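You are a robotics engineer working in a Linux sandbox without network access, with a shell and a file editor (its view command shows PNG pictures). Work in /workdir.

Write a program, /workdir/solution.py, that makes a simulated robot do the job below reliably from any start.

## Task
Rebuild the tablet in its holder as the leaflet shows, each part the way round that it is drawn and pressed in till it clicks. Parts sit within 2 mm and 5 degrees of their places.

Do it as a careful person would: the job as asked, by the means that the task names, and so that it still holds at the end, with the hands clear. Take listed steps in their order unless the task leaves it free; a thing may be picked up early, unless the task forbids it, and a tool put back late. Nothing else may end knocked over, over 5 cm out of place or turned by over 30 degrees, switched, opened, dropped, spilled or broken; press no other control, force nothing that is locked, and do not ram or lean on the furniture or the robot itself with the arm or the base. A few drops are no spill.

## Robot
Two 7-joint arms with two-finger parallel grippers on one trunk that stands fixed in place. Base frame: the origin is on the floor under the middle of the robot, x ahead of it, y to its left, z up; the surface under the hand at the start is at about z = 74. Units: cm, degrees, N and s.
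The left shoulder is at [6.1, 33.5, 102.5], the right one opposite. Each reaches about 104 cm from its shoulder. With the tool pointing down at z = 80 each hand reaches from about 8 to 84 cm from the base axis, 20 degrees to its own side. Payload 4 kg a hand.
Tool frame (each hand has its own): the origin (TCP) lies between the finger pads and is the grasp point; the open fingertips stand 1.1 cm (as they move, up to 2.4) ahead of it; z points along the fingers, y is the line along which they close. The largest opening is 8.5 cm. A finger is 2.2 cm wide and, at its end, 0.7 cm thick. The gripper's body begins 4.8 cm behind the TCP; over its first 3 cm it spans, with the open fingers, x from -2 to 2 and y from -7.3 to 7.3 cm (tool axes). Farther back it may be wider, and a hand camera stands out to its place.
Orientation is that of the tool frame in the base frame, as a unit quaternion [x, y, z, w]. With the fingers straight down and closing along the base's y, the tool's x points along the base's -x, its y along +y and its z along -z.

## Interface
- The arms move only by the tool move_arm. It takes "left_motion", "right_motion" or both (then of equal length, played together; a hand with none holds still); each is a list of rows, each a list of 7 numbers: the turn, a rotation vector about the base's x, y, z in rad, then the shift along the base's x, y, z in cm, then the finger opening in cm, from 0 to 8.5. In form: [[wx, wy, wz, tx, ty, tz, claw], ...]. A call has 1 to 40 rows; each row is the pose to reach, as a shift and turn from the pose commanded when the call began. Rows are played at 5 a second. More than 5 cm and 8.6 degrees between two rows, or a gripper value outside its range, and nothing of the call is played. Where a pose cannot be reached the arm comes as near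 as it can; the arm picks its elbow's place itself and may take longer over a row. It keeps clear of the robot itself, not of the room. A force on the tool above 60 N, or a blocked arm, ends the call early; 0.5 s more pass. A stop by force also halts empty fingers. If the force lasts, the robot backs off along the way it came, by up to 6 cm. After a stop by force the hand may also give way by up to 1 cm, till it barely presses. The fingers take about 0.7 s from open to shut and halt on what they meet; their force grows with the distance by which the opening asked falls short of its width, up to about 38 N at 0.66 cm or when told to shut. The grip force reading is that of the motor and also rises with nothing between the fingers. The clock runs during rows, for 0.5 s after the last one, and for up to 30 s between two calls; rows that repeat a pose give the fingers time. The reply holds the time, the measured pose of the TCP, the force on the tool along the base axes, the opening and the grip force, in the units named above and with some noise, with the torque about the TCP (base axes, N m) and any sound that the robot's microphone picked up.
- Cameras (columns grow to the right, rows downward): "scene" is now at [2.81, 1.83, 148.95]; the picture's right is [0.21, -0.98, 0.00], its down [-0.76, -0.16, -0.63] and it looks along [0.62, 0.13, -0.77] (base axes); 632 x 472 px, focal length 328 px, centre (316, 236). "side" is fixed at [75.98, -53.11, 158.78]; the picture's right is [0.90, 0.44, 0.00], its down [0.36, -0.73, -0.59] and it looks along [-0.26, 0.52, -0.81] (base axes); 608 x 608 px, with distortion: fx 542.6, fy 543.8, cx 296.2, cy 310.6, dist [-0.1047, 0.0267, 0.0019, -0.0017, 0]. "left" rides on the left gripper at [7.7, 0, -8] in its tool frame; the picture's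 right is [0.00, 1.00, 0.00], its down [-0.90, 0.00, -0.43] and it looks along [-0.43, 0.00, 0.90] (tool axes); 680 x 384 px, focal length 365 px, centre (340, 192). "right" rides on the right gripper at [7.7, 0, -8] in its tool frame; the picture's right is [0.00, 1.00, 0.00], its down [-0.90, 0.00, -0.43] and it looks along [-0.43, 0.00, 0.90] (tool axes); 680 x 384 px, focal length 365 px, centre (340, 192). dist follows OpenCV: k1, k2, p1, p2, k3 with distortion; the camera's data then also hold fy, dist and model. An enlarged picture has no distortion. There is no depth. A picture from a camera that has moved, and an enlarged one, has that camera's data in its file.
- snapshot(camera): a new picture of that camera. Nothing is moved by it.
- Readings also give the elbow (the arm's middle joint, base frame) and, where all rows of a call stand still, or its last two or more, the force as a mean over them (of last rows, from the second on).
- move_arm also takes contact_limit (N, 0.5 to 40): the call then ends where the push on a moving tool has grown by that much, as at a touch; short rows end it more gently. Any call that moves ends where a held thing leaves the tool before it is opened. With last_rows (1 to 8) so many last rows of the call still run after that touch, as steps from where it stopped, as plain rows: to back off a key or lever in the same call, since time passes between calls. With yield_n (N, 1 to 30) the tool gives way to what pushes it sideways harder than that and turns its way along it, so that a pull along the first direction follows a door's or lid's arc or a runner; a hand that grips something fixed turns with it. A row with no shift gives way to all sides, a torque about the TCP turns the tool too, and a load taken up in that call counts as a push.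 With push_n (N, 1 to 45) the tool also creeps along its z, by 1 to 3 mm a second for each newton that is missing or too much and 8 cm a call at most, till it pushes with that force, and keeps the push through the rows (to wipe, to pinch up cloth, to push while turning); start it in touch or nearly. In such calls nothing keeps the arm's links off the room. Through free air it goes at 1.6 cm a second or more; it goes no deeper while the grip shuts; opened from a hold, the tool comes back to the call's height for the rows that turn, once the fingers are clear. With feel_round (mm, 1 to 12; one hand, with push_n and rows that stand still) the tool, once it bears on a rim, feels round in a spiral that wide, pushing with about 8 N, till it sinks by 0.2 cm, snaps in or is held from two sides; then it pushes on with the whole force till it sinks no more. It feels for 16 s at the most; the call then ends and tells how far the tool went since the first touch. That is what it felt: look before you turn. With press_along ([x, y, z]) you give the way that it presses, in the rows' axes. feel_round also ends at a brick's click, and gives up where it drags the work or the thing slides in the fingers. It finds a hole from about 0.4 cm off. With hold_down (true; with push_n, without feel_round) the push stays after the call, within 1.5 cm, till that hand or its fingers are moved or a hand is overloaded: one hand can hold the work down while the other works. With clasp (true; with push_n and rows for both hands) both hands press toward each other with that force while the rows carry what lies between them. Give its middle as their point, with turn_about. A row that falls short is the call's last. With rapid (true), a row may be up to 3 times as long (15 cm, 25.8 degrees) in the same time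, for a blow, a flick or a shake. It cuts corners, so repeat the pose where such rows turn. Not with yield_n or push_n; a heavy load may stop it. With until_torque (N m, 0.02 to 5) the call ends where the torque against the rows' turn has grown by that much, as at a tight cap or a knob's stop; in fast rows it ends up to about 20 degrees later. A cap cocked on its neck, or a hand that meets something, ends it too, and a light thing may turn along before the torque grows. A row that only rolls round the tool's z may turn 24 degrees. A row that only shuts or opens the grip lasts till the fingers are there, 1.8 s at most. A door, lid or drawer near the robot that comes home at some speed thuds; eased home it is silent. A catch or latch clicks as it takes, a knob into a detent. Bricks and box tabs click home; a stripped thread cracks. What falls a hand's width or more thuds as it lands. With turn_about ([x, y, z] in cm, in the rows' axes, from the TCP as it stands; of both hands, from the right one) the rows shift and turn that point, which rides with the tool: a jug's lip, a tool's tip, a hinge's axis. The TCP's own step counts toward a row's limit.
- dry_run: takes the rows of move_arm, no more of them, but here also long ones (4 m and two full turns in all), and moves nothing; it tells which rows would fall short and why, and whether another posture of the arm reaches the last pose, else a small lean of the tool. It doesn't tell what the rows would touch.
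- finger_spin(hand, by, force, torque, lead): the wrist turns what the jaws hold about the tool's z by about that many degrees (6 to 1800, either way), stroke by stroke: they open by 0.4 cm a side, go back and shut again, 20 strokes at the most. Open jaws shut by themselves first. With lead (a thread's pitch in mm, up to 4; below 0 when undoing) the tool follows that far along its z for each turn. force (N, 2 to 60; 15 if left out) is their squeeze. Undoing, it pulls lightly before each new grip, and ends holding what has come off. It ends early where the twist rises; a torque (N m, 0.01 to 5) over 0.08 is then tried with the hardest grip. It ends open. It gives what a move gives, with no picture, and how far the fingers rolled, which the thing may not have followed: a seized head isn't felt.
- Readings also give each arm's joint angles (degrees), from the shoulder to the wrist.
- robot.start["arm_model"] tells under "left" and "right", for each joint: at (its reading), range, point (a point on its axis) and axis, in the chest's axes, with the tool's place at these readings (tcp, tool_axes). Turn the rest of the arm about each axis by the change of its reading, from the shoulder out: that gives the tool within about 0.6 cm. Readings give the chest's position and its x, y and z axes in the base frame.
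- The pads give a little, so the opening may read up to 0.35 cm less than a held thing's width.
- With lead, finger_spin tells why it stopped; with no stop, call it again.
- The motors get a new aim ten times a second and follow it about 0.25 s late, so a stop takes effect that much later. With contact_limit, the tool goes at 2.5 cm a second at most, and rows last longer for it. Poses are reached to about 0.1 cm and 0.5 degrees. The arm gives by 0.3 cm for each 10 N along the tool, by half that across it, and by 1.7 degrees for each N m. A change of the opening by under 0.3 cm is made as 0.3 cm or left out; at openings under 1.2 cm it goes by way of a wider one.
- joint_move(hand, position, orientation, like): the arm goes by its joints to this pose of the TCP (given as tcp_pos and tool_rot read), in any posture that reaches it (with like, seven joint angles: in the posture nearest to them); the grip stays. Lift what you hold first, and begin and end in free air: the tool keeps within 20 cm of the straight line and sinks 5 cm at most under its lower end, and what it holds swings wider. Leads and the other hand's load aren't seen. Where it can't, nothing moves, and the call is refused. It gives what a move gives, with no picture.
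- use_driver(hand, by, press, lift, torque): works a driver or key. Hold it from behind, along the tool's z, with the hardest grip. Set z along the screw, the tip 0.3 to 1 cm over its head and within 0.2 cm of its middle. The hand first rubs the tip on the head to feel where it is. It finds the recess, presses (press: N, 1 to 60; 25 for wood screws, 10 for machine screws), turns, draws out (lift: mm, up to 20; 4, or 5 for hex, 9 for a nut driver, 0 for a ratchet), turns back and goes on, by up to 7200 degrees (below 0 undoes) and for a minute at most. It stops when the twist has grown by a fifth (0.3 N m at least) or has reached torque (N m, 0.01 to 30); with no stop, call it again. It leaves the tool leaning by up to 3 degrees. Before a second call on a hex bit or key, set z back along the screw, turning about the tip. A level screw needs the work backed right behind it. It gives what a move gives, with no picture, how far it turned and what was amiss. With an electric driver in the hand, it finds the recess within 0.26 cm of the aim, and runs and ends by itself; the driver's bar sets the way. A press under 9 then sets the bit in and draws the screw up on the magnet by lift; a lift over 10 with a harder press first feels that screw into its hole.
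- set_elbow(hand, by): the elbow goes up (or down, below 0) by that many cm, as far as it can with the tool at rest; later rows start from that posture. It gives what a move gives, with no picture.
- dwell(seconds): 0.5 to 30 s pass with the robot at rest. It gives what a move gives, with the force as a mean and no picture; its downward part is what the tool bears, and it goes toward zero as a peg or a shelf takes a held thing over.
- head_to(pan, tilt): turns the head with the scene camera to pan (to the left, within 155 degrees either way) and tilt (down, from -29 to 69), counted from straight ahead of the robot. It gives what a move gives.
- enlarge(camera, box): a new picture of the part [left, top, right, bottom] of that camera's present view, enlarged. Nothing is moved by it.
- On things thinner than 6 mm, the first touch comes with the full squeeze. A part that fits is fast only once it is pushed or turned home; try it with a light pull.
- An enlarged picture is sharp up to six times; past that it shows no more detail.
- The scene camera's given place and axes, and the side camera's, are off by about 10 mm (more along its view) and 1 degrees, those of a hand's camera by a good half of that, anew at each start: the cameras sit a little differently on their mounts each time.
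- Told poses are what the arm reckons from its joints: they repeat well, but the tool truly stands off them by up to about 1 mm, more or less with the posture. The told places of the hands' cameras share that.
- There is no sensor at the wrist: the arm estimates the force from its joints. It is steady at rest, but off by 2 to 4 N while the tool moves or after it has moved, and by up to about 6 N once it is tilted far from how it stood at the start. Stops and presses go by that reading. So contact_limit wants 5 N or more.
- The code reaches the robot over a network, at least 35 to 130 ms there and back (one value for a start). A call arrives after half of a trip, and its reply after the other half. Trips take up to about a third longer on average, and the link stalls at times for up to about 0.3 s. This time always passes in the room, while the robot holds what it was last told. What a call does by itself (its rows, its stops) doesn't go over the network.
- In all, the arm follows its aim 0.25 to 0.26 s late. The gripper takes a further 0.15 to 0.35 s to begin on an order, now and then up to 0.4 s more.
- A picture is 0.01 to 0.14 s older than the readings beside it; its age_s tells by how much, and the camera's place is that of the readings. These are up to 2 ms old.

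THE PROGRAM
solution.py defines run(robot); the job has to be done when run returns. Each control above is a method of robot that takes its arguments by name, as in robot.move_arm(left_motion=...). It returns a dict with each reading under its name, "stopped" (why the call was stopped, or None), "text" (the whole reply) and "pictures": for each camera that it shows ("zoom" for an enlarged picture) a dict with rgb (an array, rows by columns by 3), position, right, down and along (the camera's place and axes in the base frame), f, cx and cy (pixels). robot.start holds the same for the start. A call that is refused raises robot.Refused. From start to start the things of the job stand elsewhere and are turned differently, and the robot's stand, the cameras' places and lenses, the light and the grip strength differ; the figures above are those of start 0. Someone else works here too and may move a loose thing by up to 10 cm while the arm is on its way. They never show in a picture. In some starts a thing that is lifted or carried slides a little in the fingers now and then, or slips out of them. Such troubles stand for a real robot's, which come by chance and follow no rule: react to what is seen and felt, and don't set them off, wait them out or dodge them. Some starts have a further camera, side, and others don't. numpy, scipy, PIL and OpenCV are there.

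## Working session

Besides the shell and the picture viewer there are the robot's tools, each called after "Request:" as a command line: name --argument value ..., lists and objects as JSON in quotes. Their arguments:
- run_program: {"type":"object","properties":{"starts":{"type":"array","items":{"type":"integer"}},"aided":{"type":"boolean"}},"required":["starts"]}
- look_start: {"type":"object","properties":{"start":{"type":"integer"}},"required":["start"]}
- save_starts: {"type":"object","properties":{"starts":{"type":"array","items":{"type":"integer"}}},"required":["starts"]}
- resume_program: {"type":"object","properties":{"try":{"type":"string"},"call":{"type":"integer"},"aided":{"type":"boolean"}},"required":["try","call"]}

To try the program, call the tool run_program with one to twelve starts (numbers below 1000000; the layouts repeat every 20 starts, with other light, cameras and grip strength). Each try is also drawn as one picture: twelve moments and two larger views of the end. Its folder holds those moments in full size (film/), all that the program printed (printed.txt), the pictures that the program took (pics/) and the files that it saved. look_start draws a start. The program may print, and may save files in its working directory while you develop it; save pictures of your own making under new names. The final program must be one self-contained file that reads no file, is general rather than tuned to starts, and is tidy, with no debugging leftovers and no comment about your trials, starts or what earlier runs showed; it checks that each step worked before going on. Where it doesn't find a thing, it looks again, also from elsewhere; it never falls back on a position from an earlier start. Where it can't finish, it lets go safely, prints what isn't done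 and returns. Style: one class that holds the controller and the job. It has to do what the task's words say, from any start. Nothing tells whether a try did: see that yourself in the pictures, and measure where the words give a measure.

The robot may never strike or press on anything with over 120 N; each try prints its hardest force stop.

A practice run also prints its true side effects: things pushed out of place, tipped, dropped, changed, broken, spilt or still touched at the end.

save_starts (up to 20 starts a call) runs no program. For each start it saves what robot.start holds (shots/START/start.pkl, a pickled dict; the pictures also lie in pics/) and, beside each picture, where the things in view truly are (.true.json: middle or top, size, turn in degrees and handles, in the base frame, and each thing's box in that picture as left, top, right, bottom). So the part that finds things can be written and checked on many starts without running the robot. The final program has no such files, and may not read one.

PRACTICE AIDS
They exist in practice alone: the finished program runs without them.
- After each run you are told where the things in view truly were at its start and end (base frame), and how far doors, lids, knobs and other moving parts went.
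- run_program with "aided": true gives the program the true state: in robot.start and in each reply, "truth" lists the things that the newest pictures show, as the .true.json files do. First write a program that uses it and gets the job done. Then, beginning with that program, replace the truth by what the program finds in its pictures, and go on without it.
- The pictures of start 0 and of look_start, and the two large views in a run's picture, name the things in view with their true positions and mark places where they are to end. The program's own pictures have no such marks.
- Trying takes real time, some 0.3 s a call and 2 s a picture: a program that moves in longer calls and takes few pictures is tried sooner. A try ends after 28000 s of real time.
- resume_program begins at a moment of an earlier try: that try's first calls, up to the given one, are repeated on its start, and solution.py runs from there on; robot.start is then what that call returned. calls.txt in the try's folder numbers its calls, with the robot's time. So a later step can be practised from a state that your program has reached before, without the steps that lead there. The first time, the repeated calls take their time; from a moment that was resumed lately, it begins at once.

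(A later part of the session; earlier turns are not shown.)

```bash
cd /workdir && ls . dev src runs | head -150 && wc -l src/*
```

```text
.:
dev
pics
runs
shots
solution.py
src
start0

dev:
a.png
b.png
ba.py
base.py
big.png
build.py
cam0_left.npy
cam0_right.npy
cover.png
debug.py
lib.py
m.py
meas.py
p1.py
p_cover.py
resume.sh
sheet.py
show.py
small.png
small_side.png
t1.py
t2.py
t3.py
t4.py
t5.py
t6.py
tablet.png
top.py
top2.py
v.py
views.py

runs:
002_start0
003_start0
004_start0
005_start0
006_start0
007_start0
008_start0
009_start0
010_start0
011_start16
012_start0
013_start0
014_start0
015_start4
016_start4
017_start4
018_start4
019_start4
020_start4
021_start4
022_start0
022_start13
022_start15
022_start9

src:
a_models.py
b_vision.py
b_zparts.py
c_job.py
   80 src/a_models.py
  215 src/b_vision.py
   70 src/b_zparts.py
  614 src/c_job.py
  979 total
```

```bash
cd /workdir && cat src/a_models.py src/b_zparts.py
```

```text
"""Rebuilds a tablet in its holder with two arms that are guided by their hand cameras.

Lengths are in cm, angles in degrees and poses are 4x4 matrices. A thing's own frame has
u to the right and v up as the leaflet draws it, and its origin under its middle.
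"""
import itertools
from types import SimpleNamespace as Record

import cv2
import numpy as np
from scipy.optimize import least_squares
from scipy.spatial.transform import Rotation


# ---------------------------------------------------------------- poses

def shift(x=0.0, y=0.0, z=0.0):
    pose = np.eye(4)
    pose[:3, 3] = x, y, z
    return pose


def turn(x=0.0, y=0.0, z=0.0):
    pose = np.eye(4)
    pose[:3, :3] = Rotation.from_rotvec([x, y, z], degrees=True).as_matrix()
    return pose


def from_vector(vector):
    return shift(*vector[:3]) @ turn(*vector[3:])


def to_vector(pose):
    return np.r_[pose[:3, 3], Rotation.from_matrix(pose[:3, :3]).as_rotvec(degrees=True)]


def carry_points(pose, points):
    return np.asarray(points, float) @ pose[:3, :3].T + pose[:3, 3]


def yaw_of(pose):
    return np.degrees(np.arctan2(pose[1, 0], pose[0, 0]))


def tilt_of(pose):
    return np.degrees(np.arccos(np.clip(pose[2, 2], -1, 1)))


def levelled(pose, height=None):
    return shift(*pose[:2, 3], pose[2, 3] if height is None else height) @ turn(z=yaw_of(pose))


inverse, norm = np.linalg.inv, np.linalg.norm


# ---------------------------------------------------------------- what the things look like

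SILVER, GREY, DARK, BLACK = (195, 197, 200), (130, 131, 136), (65, 65, 68), (25, 25, 28)
GOLD, ORANGE, RED, CREAM = (215, 175, 75), (205, 125, 45), (195, 55, 50), (225, 220, 205)
BLUE, NAVY, GREEN, TEAL = (55, 88, 170), (40, 48, 85), (50, 122, 75), (65, 135, 115)


def box(u, v, width, depth, top, colour, corner=0.0, foot=None):
    """A rounded rectangle at the height `top`; with `foot` it has sides that reach down to there."""
    return Record(middle=np.array([u, v]), half=np.array([width, depth]) / 2, top=top,
                  colour=colour, corner=corner, foot=foot)


def disc(u, v, radius, top, colour, foot=None):
    return box(u, v, 2 * radius, 2 * radius, top, colour, radius, foot)


def shield_shapes(width):
    holes = [disc(u * (width / 2 - 0.4), v, 0.06, 0.4, DARK) for u in (-1, 1) for v in (-0.6, 0.6)]
    return [box(0, 0, width, 2.0, 0.4, SILVER, 0.08, 0)] + holes


def camera_shapes(width, body, top, colour):
    return [box(0, 0, width, width, body, colour, 0.1, 0), disc(0, 0, 0.42 * width, top, DARK),
            disc(0, 0, 0.26 * width, top, NAVY), disc(0, 0, 0.105 * width, top, BLACK)]


# ---------------------------------------------------------------- the tablet and its parts

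def part(name, shapes, span=360, across="uv", low=0.12, presses=((0, 0),), foot=0.0, likeness=0.72):
    """`span`: the turn after which it looks the same; `across`: the axes along which the jaws may close;
    `low`: the fingertips' height over its foot when they hold it; `presses`: where to press it in."""
    return Record(name=name, shapes=shapes, edges=edges_of(shapes), span=span, across=across, low=low,
                  presses=presses, foot=foot, likeness=likeness,
                  half=shapes[0].half, height=max(shape.top for shape in shapes))


BOARD = part("main board", [
    box(0, 0, 11.2, 2.6, 0.12, GREEN, 0.1), box(4.3, 0, 0.8, 1.6, 0.35, CREAM),
    box(-2.6, 0, 3.03, 1.63, 0.4, GOLD), box(-2.6, 0, 2.7, 1.3, 0.41, DARK),
    box(1.4, 0, 1.83, 1.63, 0.4, GOLD), box(1.4, 0, 1.5, 1.3, 0.41, DARK)],
    across="v", low=-0.12, presses=((-0.4, 0), (-2.6, 0), (1.4, 0)))
WIDE_SHIELD = part("wide shield", shield_shapes(3.4), 180)
SMALL_SHIELD = part("small shield", shield_shapes(2.2), 180, "v")
LARGE_CAMERA = part("large camera", camera_shapes(1.4, 0.48, 0.6, SILVER), 90, "u", 0.18)
SMALL_CAMERA = part("small camera", camera_shapes(1.0, 0.4, 0.5, GOLD), 90, "u", 0.15)
MOTOR = part("vibration motor", [disc(0, 0, 0.6, 0.4, SILVER, 0), disc(0, 0, 0.42, 0.4, RED)], 1)
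READER = part("card reader", [
    box(0, 0, 2.23, 1.43, 0.28, CREAM, 0.1, 0), box(0, 0, 2.02, 1.22, 0.38, SILVER),
    *[box(u, v, 0.5, 0.14, 0.4, DARK) for u in (-0.5, 0.5) for v in (-0.26, 0.26)]], 180, "v", 0.05)
ANTENNA = part("antenna", [
    box(0, 0, 2.4, 0.9, 0.4, ORANGE, 0.1, 0), *[box(0.3 * k, 0, 0.13, 0.66, 0.4, GOLD) for k in range(-3, 4)]],
    180, "v")
CHARGER = part("charging board", [
    box(0, 0, 2.4, 2.0, 0.12, BLUE, 0.1), box(-0.6, 0, 0.7, 1.9, 0.46, DARK),
    box(0.73, 0, 0.84, 0.84, 0.42, SILVER, 0.1)], across="v", low=0.0)
SOCKET = part("headphone socket", [
    box(0, 0, 1.6, 1.2, 0.55, BLUE, 0.1, 0), box(0.52, 0, 0.48, 1.08, 0.55, SILVER),
    *[box(u, 0, 0.16, 0.28, 0.55, GOLD) for u in (-0.6, -0.3, 0)]], low=0.26)
SPEAKER = part("loudspeaker", [
    box(0, 0, 2.2, 3.0, 0.6, DARK, 0.25, 0), box(0, 0, 1.8, 2.6, 0.6, GREY, 0.25)], 180, "u", 0.28)
BATTERY = part("battery", [
    box(0, 0, 5.42, 7.42, 0.46, DARK, 0.1, 0.04), box(0, 3.22, 5.26, 0.82, 0.5, GOLD),
    box(0, -2.52, 3.0, 1.22, 0.5, SILVER)], across="u", low=0.1, presses=((0, 0), (0, 2), (0, -2)))
PLATE = part("white plate", [
    box(0, 0, 9.0, 2.6, 0.4, CREAM, 0.3, 0), *[box(0.4 * k, 0, 0.12, 1.8, 0.4, GREY) for k in range(-3, 4)]],
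    180, "v", 0.08, ((0, 0), (-3, 0), (3, 0)))
WINDOW = part("camera window", [box(0, 0, 2.0, 2.0, 0.4, SILVER, 0.4, 0), disc(0, 0, 0.7, 0.4, BLACK)], 90)
COVER = part("back cover", [  # its origin lies on its upper face
    box(0, 0, 20.36, 12.56, -0.05, TEAL, 0.9), disc(-8, 4.4, 0.6, 0, DARK),
    box(0, -2.2, 8.8, 2.4, 0, (55, 105, 92))], presses=((0, 0.6), (-5, 1), (5, 1)), foot=-0.65, likeness=0.55)
THICKNESS, NEAR_EDGE, FAR_EDGE = 0.65, np.array([0, -6.1, -0.65]), np.array([0, 6.28, -0.5])

POCKETS = [(BOARD, -0.8, 4.2), (LARGE_CAMERA, -8, 4.4), (SMALL_CAMERA, 6, 4.5), (MOTOR, -8, -0.5),
           (READER, -8, 1.9), (ANTENNA, 8, -0.9), (CHARGER, 8.2, 1.6), (SOCKET, 8.4, 4.5),
           (SPEAKER, -8, -3.8), (SPEAKER, 8, -3.8), (BATTERY, -3.1, -1.5), (BATTERY, 3.1, -1.5)]
FLOOR = box(0, 0, 19.8, 12.0, 0, (150, 152, 152), 0.6)
TRACES = [box(u, -0.7, 0.25, 6.0, 0, ORANGE) for u in (-6.4, 6.4)]
MARKS = [box(u, v, 0.53, 0.28, 0, GOLD) for _, u, v in POCKETS]
SCREWS = [disc(u, v, 0.15, 0.02, (230, 230, 230))
          for u, v in ((-6.6, 1), (-9.3, 0.4), (-6.6, -5.2), (0, -5.6), (6.6, -5.2), (6.4, 3), (9.4, 3.3))]
TABLET = part("tablet", [
    box(0, 0, 21.2, 13.4, 0, ORANGE), box(0, 0, 20.4, 12.6, 0.37, DARK, 0.9), FLOOR, *TRACES,
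    *[box(u, v, *(2 * p.half + rim), 0, colour) for p, u, v in POCKETS for rim, colour in ((0.3, DARK), (0, GREY))],
    *MARKS])
TABLET.edges = edges_of([FLOOR, *TRACES, *MARKS, *SCREWS])[len(edges_of([FLOOR])):]
TABLET.edges = TABLET.edges[(abs(abs(TABLET.edges[:, 0]) - 6.4) > 0.1) | (abs(TABLET.edges[:, 4]) < 0.99)]

# The leaflet's steps: a part, what it goes into, and its place there.
STEPS = [(thing, TABLET, shift(u, v)) for thing, u, v in POCKETS]
STEPS[1:1] = [(WIDE_SHIELD, BOARD, shift(-2.6, 0, 0.12)), (SMALL_SHIELD, BOARD, shift(1.4, 0, 0.12))]
STEPS += [(COVER, TABLET, shift(z=0.87)), (PLATE, COVER, shift(0, -2.2)), (WINDOW, COVER, shift(-8, 4.4))]

STAND, PEDESTAL, MAT, TABLE = 1.3, -0.45, -1.65, -1.95  # where loose parts lie, from the tablet's floor
DETENT = 0.1                                # a part lies this high in its place until it is pressed in
```

```bash
cd /workdir && cat src/b_vision.py
```

```text
# ---------------------------------------------------------------- pictures

def outline(shape, spacing):
    """Points along a shape's edge and their outward normals."""
    points, normals = [], []
    inner = shape.half - shape.corner
    for quarter, sign in enumerate(np.array([(1, 1), (-1, 1), (-1, -1), (1, -1)])):
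        axis = quarter % 2
        count = int(round(2 * inner[1 - axis] / spacing))
        normal = np.eye(2)[axis] * sign
        for k in range(count):
            along = inner[1 - axis] * ((2 * k + 1) / count - 1)
            points.append(normal * shape.half + np.eye(2)[1 - axis] * along)
            normals.append(normal)
        count = int(np.ceil(1.5 * shape.corner / spacing))
        for k in range(count):
            angle = np.pi / 2 * (quarter + (k + 0.5) / count)
            normals.append(np.array([np.cos(angle), np.sin(angle)]))
            points.append(inner * sign + shape.corner * normals[-1])
    return shape.middle + np.reshape(points, (-1, 2)), np.reshape(normals, (-1, 2))


def outside(shape, points):
    """How far points lie outside a shape."""
    beyond = abs(points - shape.middle) - shape.half + shape.corner
    return norm(np.maximum(beyond, 0), axis=-1) + np.minimum(beyond.max(-1), 0) - shape.corner


def edges_of(shapes):
    """Rows of point, normal, whether the edge is a side's foot, and the step in colour across it."""
    rows = []
    for index, shape in enumerate(shapes):
        under = [other for other in shapes[:index] if outside(other, shape.middle) < 0]
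        step = np.log(np.add(under[-1].colour, 25) / np.add(shape.colour, 25)) if under else np.zeros(3)
        points, normals = outline(shape, 0.04 + 0.08 * np.sqrt(shape.half.sum()))
        bevel = 0.0 if shape.foot is None else 0.022
        rows += [[*(p - bevel * n), shape.top, *n, 0, 0, *step] for p, n in zip(points, normals)]
        if bevel:
            rows += [[*p, shape.foot + bevel, *n, 0, 1, *step] for p, n in zip(points, normals)]
    return np.array(rows)


def project(view, points):
    local = (np.asarray(points, float) - view.pose[:3, 3]) @ view.pose[:3, :3]
    return view.centre + view.f * local[..., :2] / np.maximum(local[..., 2:], 0.1)


def corners_of(thing, margin):
    return [(*(thing.half + margin) * (u, v), z) for u in (-1, 1) for v in (-1, 1) for z in (thing.foot, thing.height)]


def hide(view, pose, points):
    """Marks the part of a picture that a body covers."""
    cv2.fillConvexPoly(view.clear, cv2.convexHull(project(view, carry_points(pose, points)).astype(np.int32)), 0)


def sample(image, pixels):
    pixels = (np.clip(pixels, -9, 9999) - 0.5).astype(np.float32)
    return cv2.remap(image, pixels[..., 0], pixels[..., 1], cv2.INTER_LINEAR)


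def softened(view, place, size):
    """The picture, blurred by about `size` cm as seen at a place."""
    return cv2.GaussianBlur(view.rgb, (0, 0), max(0.5, size * view.f / norm(place - view.pose[:3, 3])))


def edge_profiles(views, edges, pose, reach):
    """For each edge point in sight: the contrast along a line across it, and how the pose moves it."""
    contrasts, slopes = [np.zeros((0, 41))], [np.zeros((0, 6))]
    for view in views:
        rays = edges[:, :3] - carry_points(inverse(pose), view.pose[:3, 3])
        facing = -np.sum(rays * edges[:, 3:6], 1) / norm(rays, axis=1)
        clear = sample(view.clear, project(view, carry_points(pose, edges[:, :3]))[None])[0] > 0.99
        keep = clear & ((edges[:, 6] == 0) | (facing > 0.2))
        if not keep.any():
            continue
        points, normals, rays = edges[keep, :3], edges[keep, 3:6], rays[keep]
        lines = points[:, None] + normals[:, None] * (np.arange(-21, 22) * reach / 20)[:, None]
        blur = max(0.02, reach / 18)
        colours = sample(softened(view, pose[:3, 3], blur), project(view, carry_points(pose, lines)))
        steps = (colours[:, 2:] - colours[:, :-2]) / (colours.mean(axis=1, keepdims=True) + 25)
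        contrast = norm(steps, axis=2) * max(blur, 0.8 * norm(rays, axis=1).mean() / view.f) / (reach / 10)
        wanted = edges[keep, None, 7:]
        alike = (np.sum(steps * wanted, 2) + 1e-9) / (norm(steps, axis=2) * norm(wanted, axis=2) + 1e-9)
        contrast *= np.clip(1.3 * alike, 0.15, 1)
        seen = normals - np.outer(np.sum(normals * rays, 1) / rays[:, 2], [0, 0, 1])
        contrasts.append(contrast)
        slopes.append(np.c_[seen, np.radians(np.cross(points, seen))])
    return np.vstack(contrasts), np.vstack(slopes)


def guesses(views, edges, pose, reach, angle):
    """The few shifts and turns of a pose, in its own plane, that put its edges on the most contrast."""
    contrast, slopes = edge_profiles(views, edges, pose, reach)
    if len(contrast) < 12:
        return []
    angle = min(angle, 0.7 * reach / max(abs(slopes[:, 5]).max(), 1e-3))
    shifts = np.linspace(-0.8, 0.8, 25) * reach
    grid = np.array(list(itertools.product(shifts, shifts, np.linspace(-angle, angle, 13))))
    index = np.rint(grid @ slopes[:, [0, 1, 5]].T * 20 / reach).astype(int) + 21
    strength = np.pad(contrast / (contrast + 0.06), ((0, 0), (1, 1)), mode="mean")
    votes, best = strength[np.arange(len(strength)), np.clip(index, 0, 42)].sum(1), []
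    enough = 0.8 * votes.max()
    while len(best) < 4 and votes.max() >= enough > 0:
        u, v, yaw = grid[votes.argmax()]
        best.append(pose @ shift(u, v) @ turn(z=yaw))
        votes[np.hypot(grid[:, 0] - u, grid[:, 1] - v) < max(0.1, 0.2 * reach)] = 0
    return best


def refine(views, edges, pose, reach, expected, spread):
    """Pulls a pose onto the nearest edges. Gives it with the share of edge points that then match."""
    spread = np.maximum(spread, 1e-4)
    for span in [reach / 3 ** k for k in range(1, 4) if reach / 3 ** k > 0.15] + [0.12, 0.1]:
        contrast, slopes = edge_profiles(views, edges, pose, span)
        if len(contrast) < 12:
            return pose, 0.0
        offsets, rows, step = np.linspace(-span, span, 41), np.arange(len(contrast)), np.zeros(6)
        peaks = contrast[:, 1:-1] * (contrast[:, 1:-1] >= contrast[:, :-2]) * (contrast[:, 1:-1] > contrast[:, 2:])
        moved = to_vector(inverse(expected) @ pose)
        for width in np.array([0.4, 0.35, 0.3, 0.3, 0.3]) * span:
            near = np.exp(-0.5 * ((offsets[1:-1] - (slopes @ step)[:, None]) / (1.2 * width)) ** 2)
            best = (peaks * near).argmax(1) + 1
            before, peak, after = (contrast[rows, best + k] for k in (-1, 0, 1))
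            between = np.clip((after - before) / (4 * peak - 2 * before - 2 * after + 1e-9), -1, 1)
            found = offsets[best] + between * span / 20
            weight = peak / (peak + 0.06) / (1 + ((found - slopes @ step) / width) ** 2) / (0.5 * span) ** 2
            step = np.linalg.solve(slopes.T * weight @ slopes + np.diag(spread ** -2.0),
                                   slopes.T * weight @ found - moved / spread ** 2)
        pose = pose @ from_vector(step)
    return pose, np.mean((abs(found - slopes @ step) < 0.04) * np.minimum(peak / 0.05, 1))


def fit(views, edges, pose, reach, spread):
    """The pose within `reach` that lays a thing's edges on those in the pictures, and how well (0 to 1).

    `spread` says how uncertain each of the pose's six values is.
    """
    fits = [refine(views, edges, guess, reach, pose, spread)
            for guess in guesses(views, edges, pose, reach, 3 * spread[5])]
    return max(fits, key=lambda entry: entry[1], default=(pose, 0.0))


def at_height(view, pose, height):
    """The pose slid along its line of sight to another height."""
    ray = pose[:3, 3] - view.pose[:3, 3]
    return shift(*ray * (height - pose[2, 3]) / ray[2]) @ pose


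def features(image):
    """Edge directions regardless of sign, and colour regardless of brightness."""
    light = np.log(cv2.GaussianBlur(image, (0, 0), 0.6) + 25)
    gx, gy = (cv2.Sobel(light, cv2.CV_32F, *order, scale=1 / 8) for order in ((1, 0), (0, 1)))
    square = np.sum(gx * gx + gy * gy, 2)
    direction = np.dstack([np.sum(gx * gx - gy * gy, 2), np.sum(2 * gx * gy, 2)]) / (square + 0.01)[..., None]
    colour = np.dstack([light[..., 0] - light[..., 1], light[..., 2] - light[..., :2].mean(2)])
    return cv2.GaussianBlur(direction, (0, 0), 0.8), colour


def floor_grid(half, scale):
    u, v = (np.arange(-round(h * scale), round(h * scale) + 1) / scale for h in half)
    return np.dstack([*np.meshgrid(u, v), np.zeros((len(v), len(u)))])


def drawing(shapes, scale):
    """A thing's picture from above, and the mask of its footprint."""
    grid = floor_grid(shapes[0].half + 4 / scale, scale)[..., :2]
    image, covers = np.full((*grid.shape[:2], 3), GREY, np.float32), []
    for shape in shapes:
        covers.append(outside(shape, grid) * scale)
        image += (np.clip(0.5 - covers[-1], 0, 1)[..., None] * (shape.colour - image)).astype(np.float32)
    return image, (covers[0] < 2).astype(np.float32), (covers[0] < -1).astype(np.float32)


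def search(views, shapes, middle, radius, span=360):
    """The likeliest level poses of a thing within `radius` of `middle`, as (score, pose), best first."""
    size, top = norm(shapes[0].half), shapes[0].top
    scale = min(14.0, 26 / size ** 0.7)
    image, footprint, body = drawing(shapes, scale)
    direction, colour = features(image)
    direction, colour = direction * footprint[..., None], colour * body[..., None]
    grid = floor_grid([radius + size] * 2, scale) + [0, 0, top]
    images = [softened(view, middle, 0.35 / scale) for view in views]

    def match(picture, pattern):
        return cv2.matchTemplate(picture, np.ascontiguousarray(pattern), cv2.TM_CCORR)

    found = []
    for yaw in np.arange(0, min(span, 90), 10 if size < 2.5 else 5):
        frame = shift(*middle) @ turn(z=yaw)
        above, clear = np.zeros(grid.shape, np.float32), np.zeros(grid.shape[:2], np.float32)
        for view, rgb in zip(views, images):
            pixels = project(view, carry_points(frame, grid))
            fresh = (sample(view.clear, pixels) > 0.99) & (clear == 0)
            above[fresh], clear[fresh] = sample(rgb, pixels)[fresh], 1
        seen_direction, seen_colour = features(above)
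        seen_direction *= cv2.erode(clear, np.ones((7, 7)))[..., None]
        for quarter in range(max(1, span // 90)):
            lines, tint, wide, inner = (np.rot90(a, -quarter) for a in (direction, colour, footprint, body))
            energy = match(np.sum(seen_direction ** 2, 2), wide) + 0.1 * np.sum(lines ** 2)
            score = match(seen_direction, lines * (-1) ** quarter) / np.sqrt(energy * np.sum(lines ** 2))
            unlike = match(np.sum(seen_colour ** 2, 2), inner) - 2 * match(seen_colour, tint) + np.sum(tint ** 2)
            score -= 0.8 * np.sqrt(np.maximum(unlike, 0) / inner.sum()) / (1 + norm(tint) / np.sqrt(inner.sum()))
            for _ in range(4):
                _, value, _, spot = cv2.minMaxLoc(score)
                place = (np.array(spot) - (np.array(score.shape[::-1]) - 1) / 2) / scale
                found.append((value, frame @ shift(*place) @ turn(z=90 * quarter)))
                cv2.circle(score, spot, int(shapes[0].half.min() * scale) + 1, -9, -1)
    best = []
    for value, pose in sorted(found, key=lambda entry: -entry[0]):
        if all(norm(pose[:2, 3] - other[:2, 3]) > shapes[0].half.min() for _, other in best):
            best.append((value, pose))
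    return best[:6]
```

```bash
cd /workdir && sed -n 1,330p src/c_job.py
```

```text
# ---------------------------------------------------------------- the robot

DOWN = turn(y=180)
SIDEWAYS = turn(x=-90) @ turn(z=180)  # the fingers point along v and close upright
SHOULDER, WRIST = np.array([6.1, 33.5, 102.5]), 31.0
EASY_REACH, FULL_REACH = 72.0, 73.35   # from the shoulder to the wrist
HOME_JOINTS = [-30, 20, -25, 105, 12, 58, 70]
CORNER, ROUNDING = 0.84, 0.26  # centre and radius of a fingertip's rounded corners
HOVER, CARRY = 4.5, 1.6        # heights for looking and for carrying


def tip(width):
    """How far the fingertips stand ahead of the TCP at an opening."""
    return 2.4 - 5.715 + np.sqrt(5.715 ** 2 - ((width - 1.4) / 2) ** 2)


def tips_at(lean, width, offset):
    """A leaning tool pose with the fingertips' lowest corner at the origin's height, `offset` beside it."""
    side = 1 if lean >= 0 else -1
    return (shift(side * offset, 0, ROUNDING) @ turn(y=lean) @ DOWN
            @ shift(side * CORNER, 0, ROUNDING - tip(width)))


class Setback(Exception):
    """A step went wrong; it may be tried again."""


class Rebuild:
    """The controller of both arms, and the job."""

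    def __init__(self, robot):
        self.robot, self.reply = robot, robot.dwell(seconds=0.5)
        self.hands = [self.new_hand("left", 1), self.new_hand("right", -1)]
        self.poses = {}   # the tablet, and the things in it that take other parts
        self.loose = {}   # for each kind of part, where such parts were last seen lying
        self.done = []    # the steps that are finished
        self.clicks = 0   # parts heard to click in, less those heard to pop out
        self.last_seen = None  # where the part in hand was lost sight of

    def new_hand(self, name, side):
        hand = Record(name=name, side=side, shoulder=SHOULDER * [1, side, 1], claw=8.5, eye=np.eye(4),
                      parked=False, held=None)
        hand.aim, hand.plain = self.tool(hand), self.robot.snapshot(camera=name)["pictures"][name]
        hand.mount = inverse(hand.aim) @ self.told_camera(hand.plain)
        return hand

    # ------------------------------------------------------------ moving

    def tool(self, hand):
        pose = shift(*self.reply[hand.name + "_tcp_pos"])
        pose[:3, :3] = Rotation.from_quat(self.reply[hand.name + "_tool_rot"]).as_matrix()
        return pose

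    def width(self, hand):
        return self.reply[hand.name + "_grip_width"]

    def force(self, hand):
        return np.array(self.reply[hand.name + "_force"])

    @staticmethod
    def posture(hand, pose):
        """A tool pose as position, swing from straight down and spin, and the spin as the wrist has it."""
        axis = np.cross([0, 0, -1], pose[:3, 2])
        swing = axis * np.degrees(np.arccos(np.clip(-pose[2, 2], -1, 1))) / max(norm(axis), 1e-9)
        arm = pose[:3, 3] - WRIST * pose[:3, 2] - hand.shoulder
        bearing = np.degrees(np.arctan2(arm[1], arm[0]))
        wrist = (hand.side * (yaw_of(turn(*-swing) @ pose @ DOWN) - bearing) + 25) % 360 - 25
        return np.r_[pose[:3, 3], swing, bearing + hand.side * wrist], wrist

    @staticmethod
    def stretch(hand, pose):
        return norm(pose[:3, 3] - WRIST * pose[:3, 2] - hand.shoulder)

    def reaches(self, hand, pose, reach=EASY_REACH):
        return self.stretch(hand, pose) <= reach and 5 <= self.posture(hand, pose)[1] <= 305

    def listen(self, reply):
        for line in reply["text"].splitlines():
            if line.startswith("heard"):
                self.clicks += line.count("snap") - line.count("pop")
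        return reply

    def play(self, hand, rows, **options):
        """Plays (pose, opening) rows. The pose last commanded is kept in hand.aim."""
        hand.parked = False
        for first in range(0, len(rows), 40):
            motion = [[*Rotation.from_matrix((pose @ inverse(hand.aim))[:3, :3]).as_rotvec().tolist(),
                       *(pose[:3, 3] - hand.aim[:3, 3]).tolist(), float(claw)] for pose, claw in rows[first:first + 40]]
            self.reply = self.listen(self.robot.move_arm(**{hand.name + "_motion": motion}, **options))
            hand.aim, hand.claw = rows[first:first + 40][-1]
            miss = to_vector(inverse(hand.aim) @ self.tool(hand))
            astray = (norm(miss[:3]) > 0.6 or norm(miss[3:]) > 2) and norm(self.force(hand)) < 6
            if self.reply["stopped"] or astray or "short" in self.reply["text"]:
                hand.aim = self.tool(hand)
                raise Setback(f"the {hand.name} arm stopped: {self.reply['stopped'] or 'out of reach'}")

    def path(self, hand, *targets, pace=4.0, claw=None):
        """Rows that lead straight from the commanded pose through the targets."""
        rows, here = [], self.posture(hand, hand.aim)[0]
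        for target in targets:
            way = self.posture(hand, target)[0] - here
            count = int(max(norm(way[:3]) / pace, np.hypot(norm(way[3:6]), way[6]) / 7.5)) + 1
            for k in range(1, count + 1):
                at = here + way * k / count
                rows.append((from_vector(at[:6]) @ turn(z=at[6]) @ DOWN, hand.claw if claw is None else claw))
            here = here + way
        return rows

    def move(self, hand, *targets, pace=4.0, claw=None, rest=1, **options):
        rows = self.path(hand, *targets, pace=pace, claw=claw)
        self.play(hand, rows + rows[-1:] * rest, **options)

    def travel(self, hand, target, claw=None):
        """Takes an empty hand to a pose: up first, across, then down."""
        for other in self.hands:
            if other is not hand and other.held is None:
                self.park(other)
        safe = self.floor + HOVER + 2
        up, down = ([shift(z=safe - pose[2, 3]) @ pose] if pose[2, 3] < safe - 1 else [] for pose in (hand.aim, target))
        rows = self.path(hand, *up)
        rows += self.path(hand, *up, *down, target, claw=claw)[len(rows):]
        self.play(hand, rows + rows[-1:])

    def park(self, hand):
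        """Takes a hand up and aside, into a posture with room for its wrist either way."""
        if hand.parked:
            return
        home = shift(40, 44 * hand.side, 102) @ turn(z=90 * hand.side) @ DOWN
        if hand.aim[2, 3] < 96:
            self.move(hand, shift(z=3) @ hand.aim, home)
        self.reply = self.robot.joint_move(hand=hand.name, position=home[:3, 3].tolist(), like=HOME_JOINTS,
                                           orientation=Rotation.from_matrix(home[:3, :3]).as_quat().tolist())
        hand.aim, hand.parked = home, True

    def leaned(self, hand, pose, pivot, least=0):
        """The pose, tipped about a point towards the shoulder just so far that the arm reaches it."""
        away = np.r_[pivot[:2] - hand.shoulder[:2], 0]
        axis = np.cross(away, [0, 0, 1]) / norm(away)
        for angle in range(least, 62, 2):
            tipped = shift(*pivot) @ turn(*axis * angle) @ shift(*-pivot) @ pose
            if self.reaches(hand, tipped):
                return tipped
        raise Setback("a place is out of reach")

    def nearer_hand(self, place):
        return min(self.hands, key=lambda hand: norm(place - hand.shoulder))

    # ------------------------------------------------------------ looking

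    @property
    def floor(self):
        return self.poses[TABLET.name][2, 3] if self.poses else 76.0

    @staticmethod
    def told_camera(picture):
        pose = shift(*picture["position"])
        axes = np.array([picture["right"], picture["down"], picture["along"]]).T
        pose[:3, :3] = Rotation.from_matrix(axes).as_matrix()
        return pose

    def look(self, hand, thing=None, pose=None, margin=0.6):
        """A picture from a hand's camera, enlarged on a thing if one is given, with the fingers masked."""
        if thing is None:
            picture = self.listen(self.robot.snapshot(camera=hand.name))["pictures"][hand.name]
        else:
            plain = hand.plain
            size = np.array(plain["rgb"].shape[1::-1], float)
            whole = Record(pose=self.tool(hand) @ hand.mount @ hand.eye, f=plain["f"], centre=size / 2)
            pixels = np.clip(project(whole, carry_points(pose, corners_of(thing, margin))), 0, size)
            half = size / 2 * np.clip(max(np.ptp(pixels, axis=0) / size), 1 / 6, 1)
            middle = np.clip((pixels.min(0) + pixels.max(0)) / 2, half, size - half)
            frame = np.r_[middle - half, middle + half].tolist()
            picture = self.listen(self.robot.enlarge(camera=hand.name, box=frame))["pictures"]["zoom"]
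        tool = self.told_camera(picture) @ inverse(hand.mount)
        tool[:3, 3] = self.reply[hand.name + "_tcp_pos"]
        view = Record(rgb=np.asarray(picture["rgb"], np.float32), tool=tool, pose=tool @ hand.mount @ hand.eye,
                      f=picture["f"], centre=np.array([picture["cx"], picture["cy"]]))
        view.clear = np.pad(np.ones(np.subtract(view.rgb.shape[:2], 8), np.float32), 4)
        gap = max(self.width(hand), 0) / 2
        for side in (-1, 1):
            hide(view, tool, [(x * wide, side * y, tip(2 * gap) + 0.1 - back) for x in (-1, 1)
                              for back, wide, thick in ((0, 1.2, 0.9), (3.7, 1.3, 1.7), (7.0, 1.5, 3.0))
                              for y in (gap - 0.05, gap + thick)])
        return view

    def view_from_above(self, hand, place, distance, spin=None, lean=0):
        """Brings a hand's camera over a place, and takes a picture."""
        camera = hand.mount @ hand.eye
        pose = (shift(*place) @ turn(z=hand.side * 180 if spin is None else spin) @ DOWN
                @ shift(*-camera[:3, 3] + distance * np.array([0.25, 0, -0.97])))
        self.travel(hand, self.leaned(hand, pose, place, lean), claw=8.5)
        return self.look(hand)

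    # ------------------------------------------------------------ the tablet and the cameras

    def find_tablet(self):
        for place in np.array([(60, 6, 76), (60, 24, 76), (60, -16, 76), (46, 4, 76)], float):
            view = self.view_from_above(self.nearer_hand(place), place, 36)
            score, pose = search([view], TABLET.shapes, place, 22)[0]
            if score > 0.4:
                self.poses[TABLET.name] = pose
                return
        raise Setback("the tablet is not to be seen")

    def calibrate(self, hand):
        """Finds how a hand's camera really sits, from views of the empty tablet and a touch of its floor."""
        sightings, tablet = [], self.poses[TABLET.name]
        for spin, lean in ((180, 0), (250, 0), (180, 24), (100, 0), (30, 0)):
            view = self.view_from_above(hand, tablet[:3, 3], 22, hand.side * spin, lean)
            guess = search([view], TABLET.shapes, tablet[:3, 3], 4)[0][1]
            fits = [fit([view], TABLET.edges, at_height(view, guess, guess[2, 3] + rise), 0.5, [1, 1, 1, 1, 1, 2])
                    for rise in np.arange(-2, 2.1, 0.5)]
            pose, match = max(fits, key=lambda entry: entry[1])
            if match > 0.5:
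                sightings.append((view.tool @ hand.mount, inverse(view.pose) @ pose))
                tablet = self.solve_eye(hand, sightings, tablet)
        if len(sightings) < 3:
            raise Setback("the tablet's marks are not to be seen")
        touch = self.pressing_pose(hand, tablet @ shift(-3.1 * hand.side, -2.5))
        self.travel(hand, shift(z=1) @ touch, claw=0.5)
        self.move(hand, shift(z=-0.6) @ touch, pace=0.25)
        felt = tablet[2, 3] + self.tool(hand)[2, 3] - touch[2, 3]
        if felt - tablet[2, 3] < -0.45:
            felt = None
        self.move(hand, shift(z=HOVER) @ touch)
        self.poses[TABLET.name] = self.solve_eye(hand, sightings, tablet, felt)

    @staticmethod
    def solve_eye(hand, sightings, tablet, floor=None):
        def misfit(values):
            eye, pose = from_vector(values[:6]), shift(*values[6:9]) @ turn(z=values[9])
            errors = [to_vector(inverse(pose) @ told @ eye @ seen) / [0.04, 0.04, 0.05, 0.2, 0.2, 0.07]
                      for told, seen in sightings]
            return np.r_[np.ravel(errors), values[:6], 0 if floor is None else (values[8] - floor) / 0.01]

        values = least_squares(misfit, np.r_[to_vector(hand.eye), tablet[:3, 3], yaw_of(tablet)], loss="soft_l1").x
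        hand.eye = from_vector(values[:6])
        return shift(*values[6:9]) @ turn(z=values[9])

    def refresh(self, hand, base, load):
        """Where a thing that takes parts is, as this hand sees it past its load and in its present posture."""
        edges = base.edges
        for thing, into, seat in self.done:
            if into is base:
                edges = edges[outside(thing.shapes[0], edges[:, :2] - seat[:2, 3]) > 0.1]
        view = self.look(hand, base, self.poses[base.name])
        hide(view, view.tool @ hand.held, corners_of(load, 0.15))
        pose, match = fit([view], edges, self.poses[base.name], 0.25, [0.1, 0.1, 0.04, 0, 0, 0.1])
        return pose if match > 0.3 and norm(pose[:3, 3] - self.poses[base.name][:3, 3]) < 0.3 else self.poses[base.name]

    # ------------------------------------------------------------ finding parts

    def missing(self, thing):
        needed = sum(step[0] is thing for step in STEPS[len(self.done):])
        return needed - len(self.loose.setdefault(thing.name, []))

    def as_drawn(self, thing, pose):
        """Of the poses in which a part looks the same, the first from the way it is drawn."""
        turned, slack = yaw_of(pose) - yaw_of(self.poses[TABLET.name]), min(thing.span, 90) / 2
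        return pose @ turn(z=(turned + slack) % thing.span - slack - turned)

    def survey(self, place, things):
        """Looks round a place for things, and notes where they lie."""
        level = self.floor + (STAND if things == [COVER] else PEDESTAL)
        hand, place = self.nearer_hand(place), np.r_[place[:2], level]
        wide = self.view_from_above(hand, place, 36 if things[0].half.max() > 3 else 32)
        fitted = [self.poses[base.name] @ seat for _, base, seat in self.done]
        for thing in things:
            for score, guess in search([wide], thing.shapes, place, 18, thing.span)[:4]:
                if score < (0.15 if thing is COVER else 0.3) or not self.missing(thing):
                    break
                if any(norm(guess[:2, 3] - pose[:2, 3]) < 0.5 for pose in fitted + self.loose[thing.name]):
                    continue
                view = self.look(hand, thing, guess, 1.0)
                fits = [fit([view], thing.edges, at_height(view, guess, height), 0.8, [1, 1, 0.1, 0, 0, 8])
                        for height in (level, self.floor + MAT - thing.foot, self.floor + 0.3 - thing.foot)]
                pose, match = max(fits, key=lambda entry: entry[1] + 0.03 * (entry is fits[0]))
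                if match > thing.likeness:
                    self.loose[thing.name].append(self.as_drawn(thing, pose))

    def survey_table(self):
        tablet = self.poses[TABLET.name]
        things = list({step[0].name: step[0] for step in STEPS if step[0] is not COVER}.values())
        for place, large in (((27, -1, 0), False), ((-27, 2, 0), True)):
            self.survey(carry_points(tablet, place), [t for t in things if (t.half.max() > 3) == large])

    def find(self, thing):
        """Where a part of this kind lies; looks for it if that is not known."""
        if self.last_seen is not None:
            self.survey(self.last_seen, [thing])
        side = -1 if thing.half.max() > 3 else 1
        places = [(28, 20), (34, 10), (28, 30)] if thing is COVER else []
        places += [(side * u, v) for u, v in ((27, -1), (34, 7), (34, -10), (18, -12), (18, 4), (0, -4), (0, -18),
                                              (46, -4), (-22, -4))]
        for u, v in places:
            if self.loose.get(thing.name):
                break
            self.survey(carry_points(self.poses[TABLET.name], (u, v, 0)), [thing])
        if not self.loose.get(thing.name):
            raise Setback("it is not to be seen")
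        self.last_seen = self.loose[thing.name][-1][:3, 3]
        return self.loose[thing.name].pop()

    def measure(self, hand, thing, pose, over):
        """A lying part's exact pose, from two pictures; the hand ends `over` it."""
        inward = np.r_[hand.shoulder[:2] - pose[:2, 3], 0]
        views, rays = [], []
        for stand in (shift(*7 * inward / norm(inward)) @ over, over):
            self.travel(hand, stand)
            views.append(self.look(hand, thing, pose, 1.0))
            pose, match = fit(views[-1:], thing.edges, pose, 0.9, [1, 1, 0, 0, 0, 5])
            if match < 0.55:
                raise Setback("it does not lie where it was seen")
            rays.append((pose[:3, 3] - views[-1].pose[:3, 3], views[-1].pose[:3, 3]))
        (first, start), (second, end) = rays
        far = np.linalg.lstsq(np.c_[second, -first], start - end, rcond=None)[0][0]
        pose[:3, 3] = end + far * second
        pose, match = fit(views, thing.edges, pose, 0.15, [0.3, 0.3, 0.3, 0, 0, 2])
        if match < 0.6:
            raise Setback("it does not lie flat where it was seen")
        for level in self.floor + np.array([PEDESTAL, MAT, TABLE]):
            if abs(pose[2, 3] - level) < 0.15:
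                pose = at_height(views[-1], pose, (pose[2, 3] + level) / 2)
        return pose

    def free_spot(self, hand):
        """A bare spot of the table before the tablet that both hands reach."""
        spots = [self.poses[TABLET.name] @ shift(u, v, TABLE) for u in (-4, 0, 4) for v in (-12, -16)]
```

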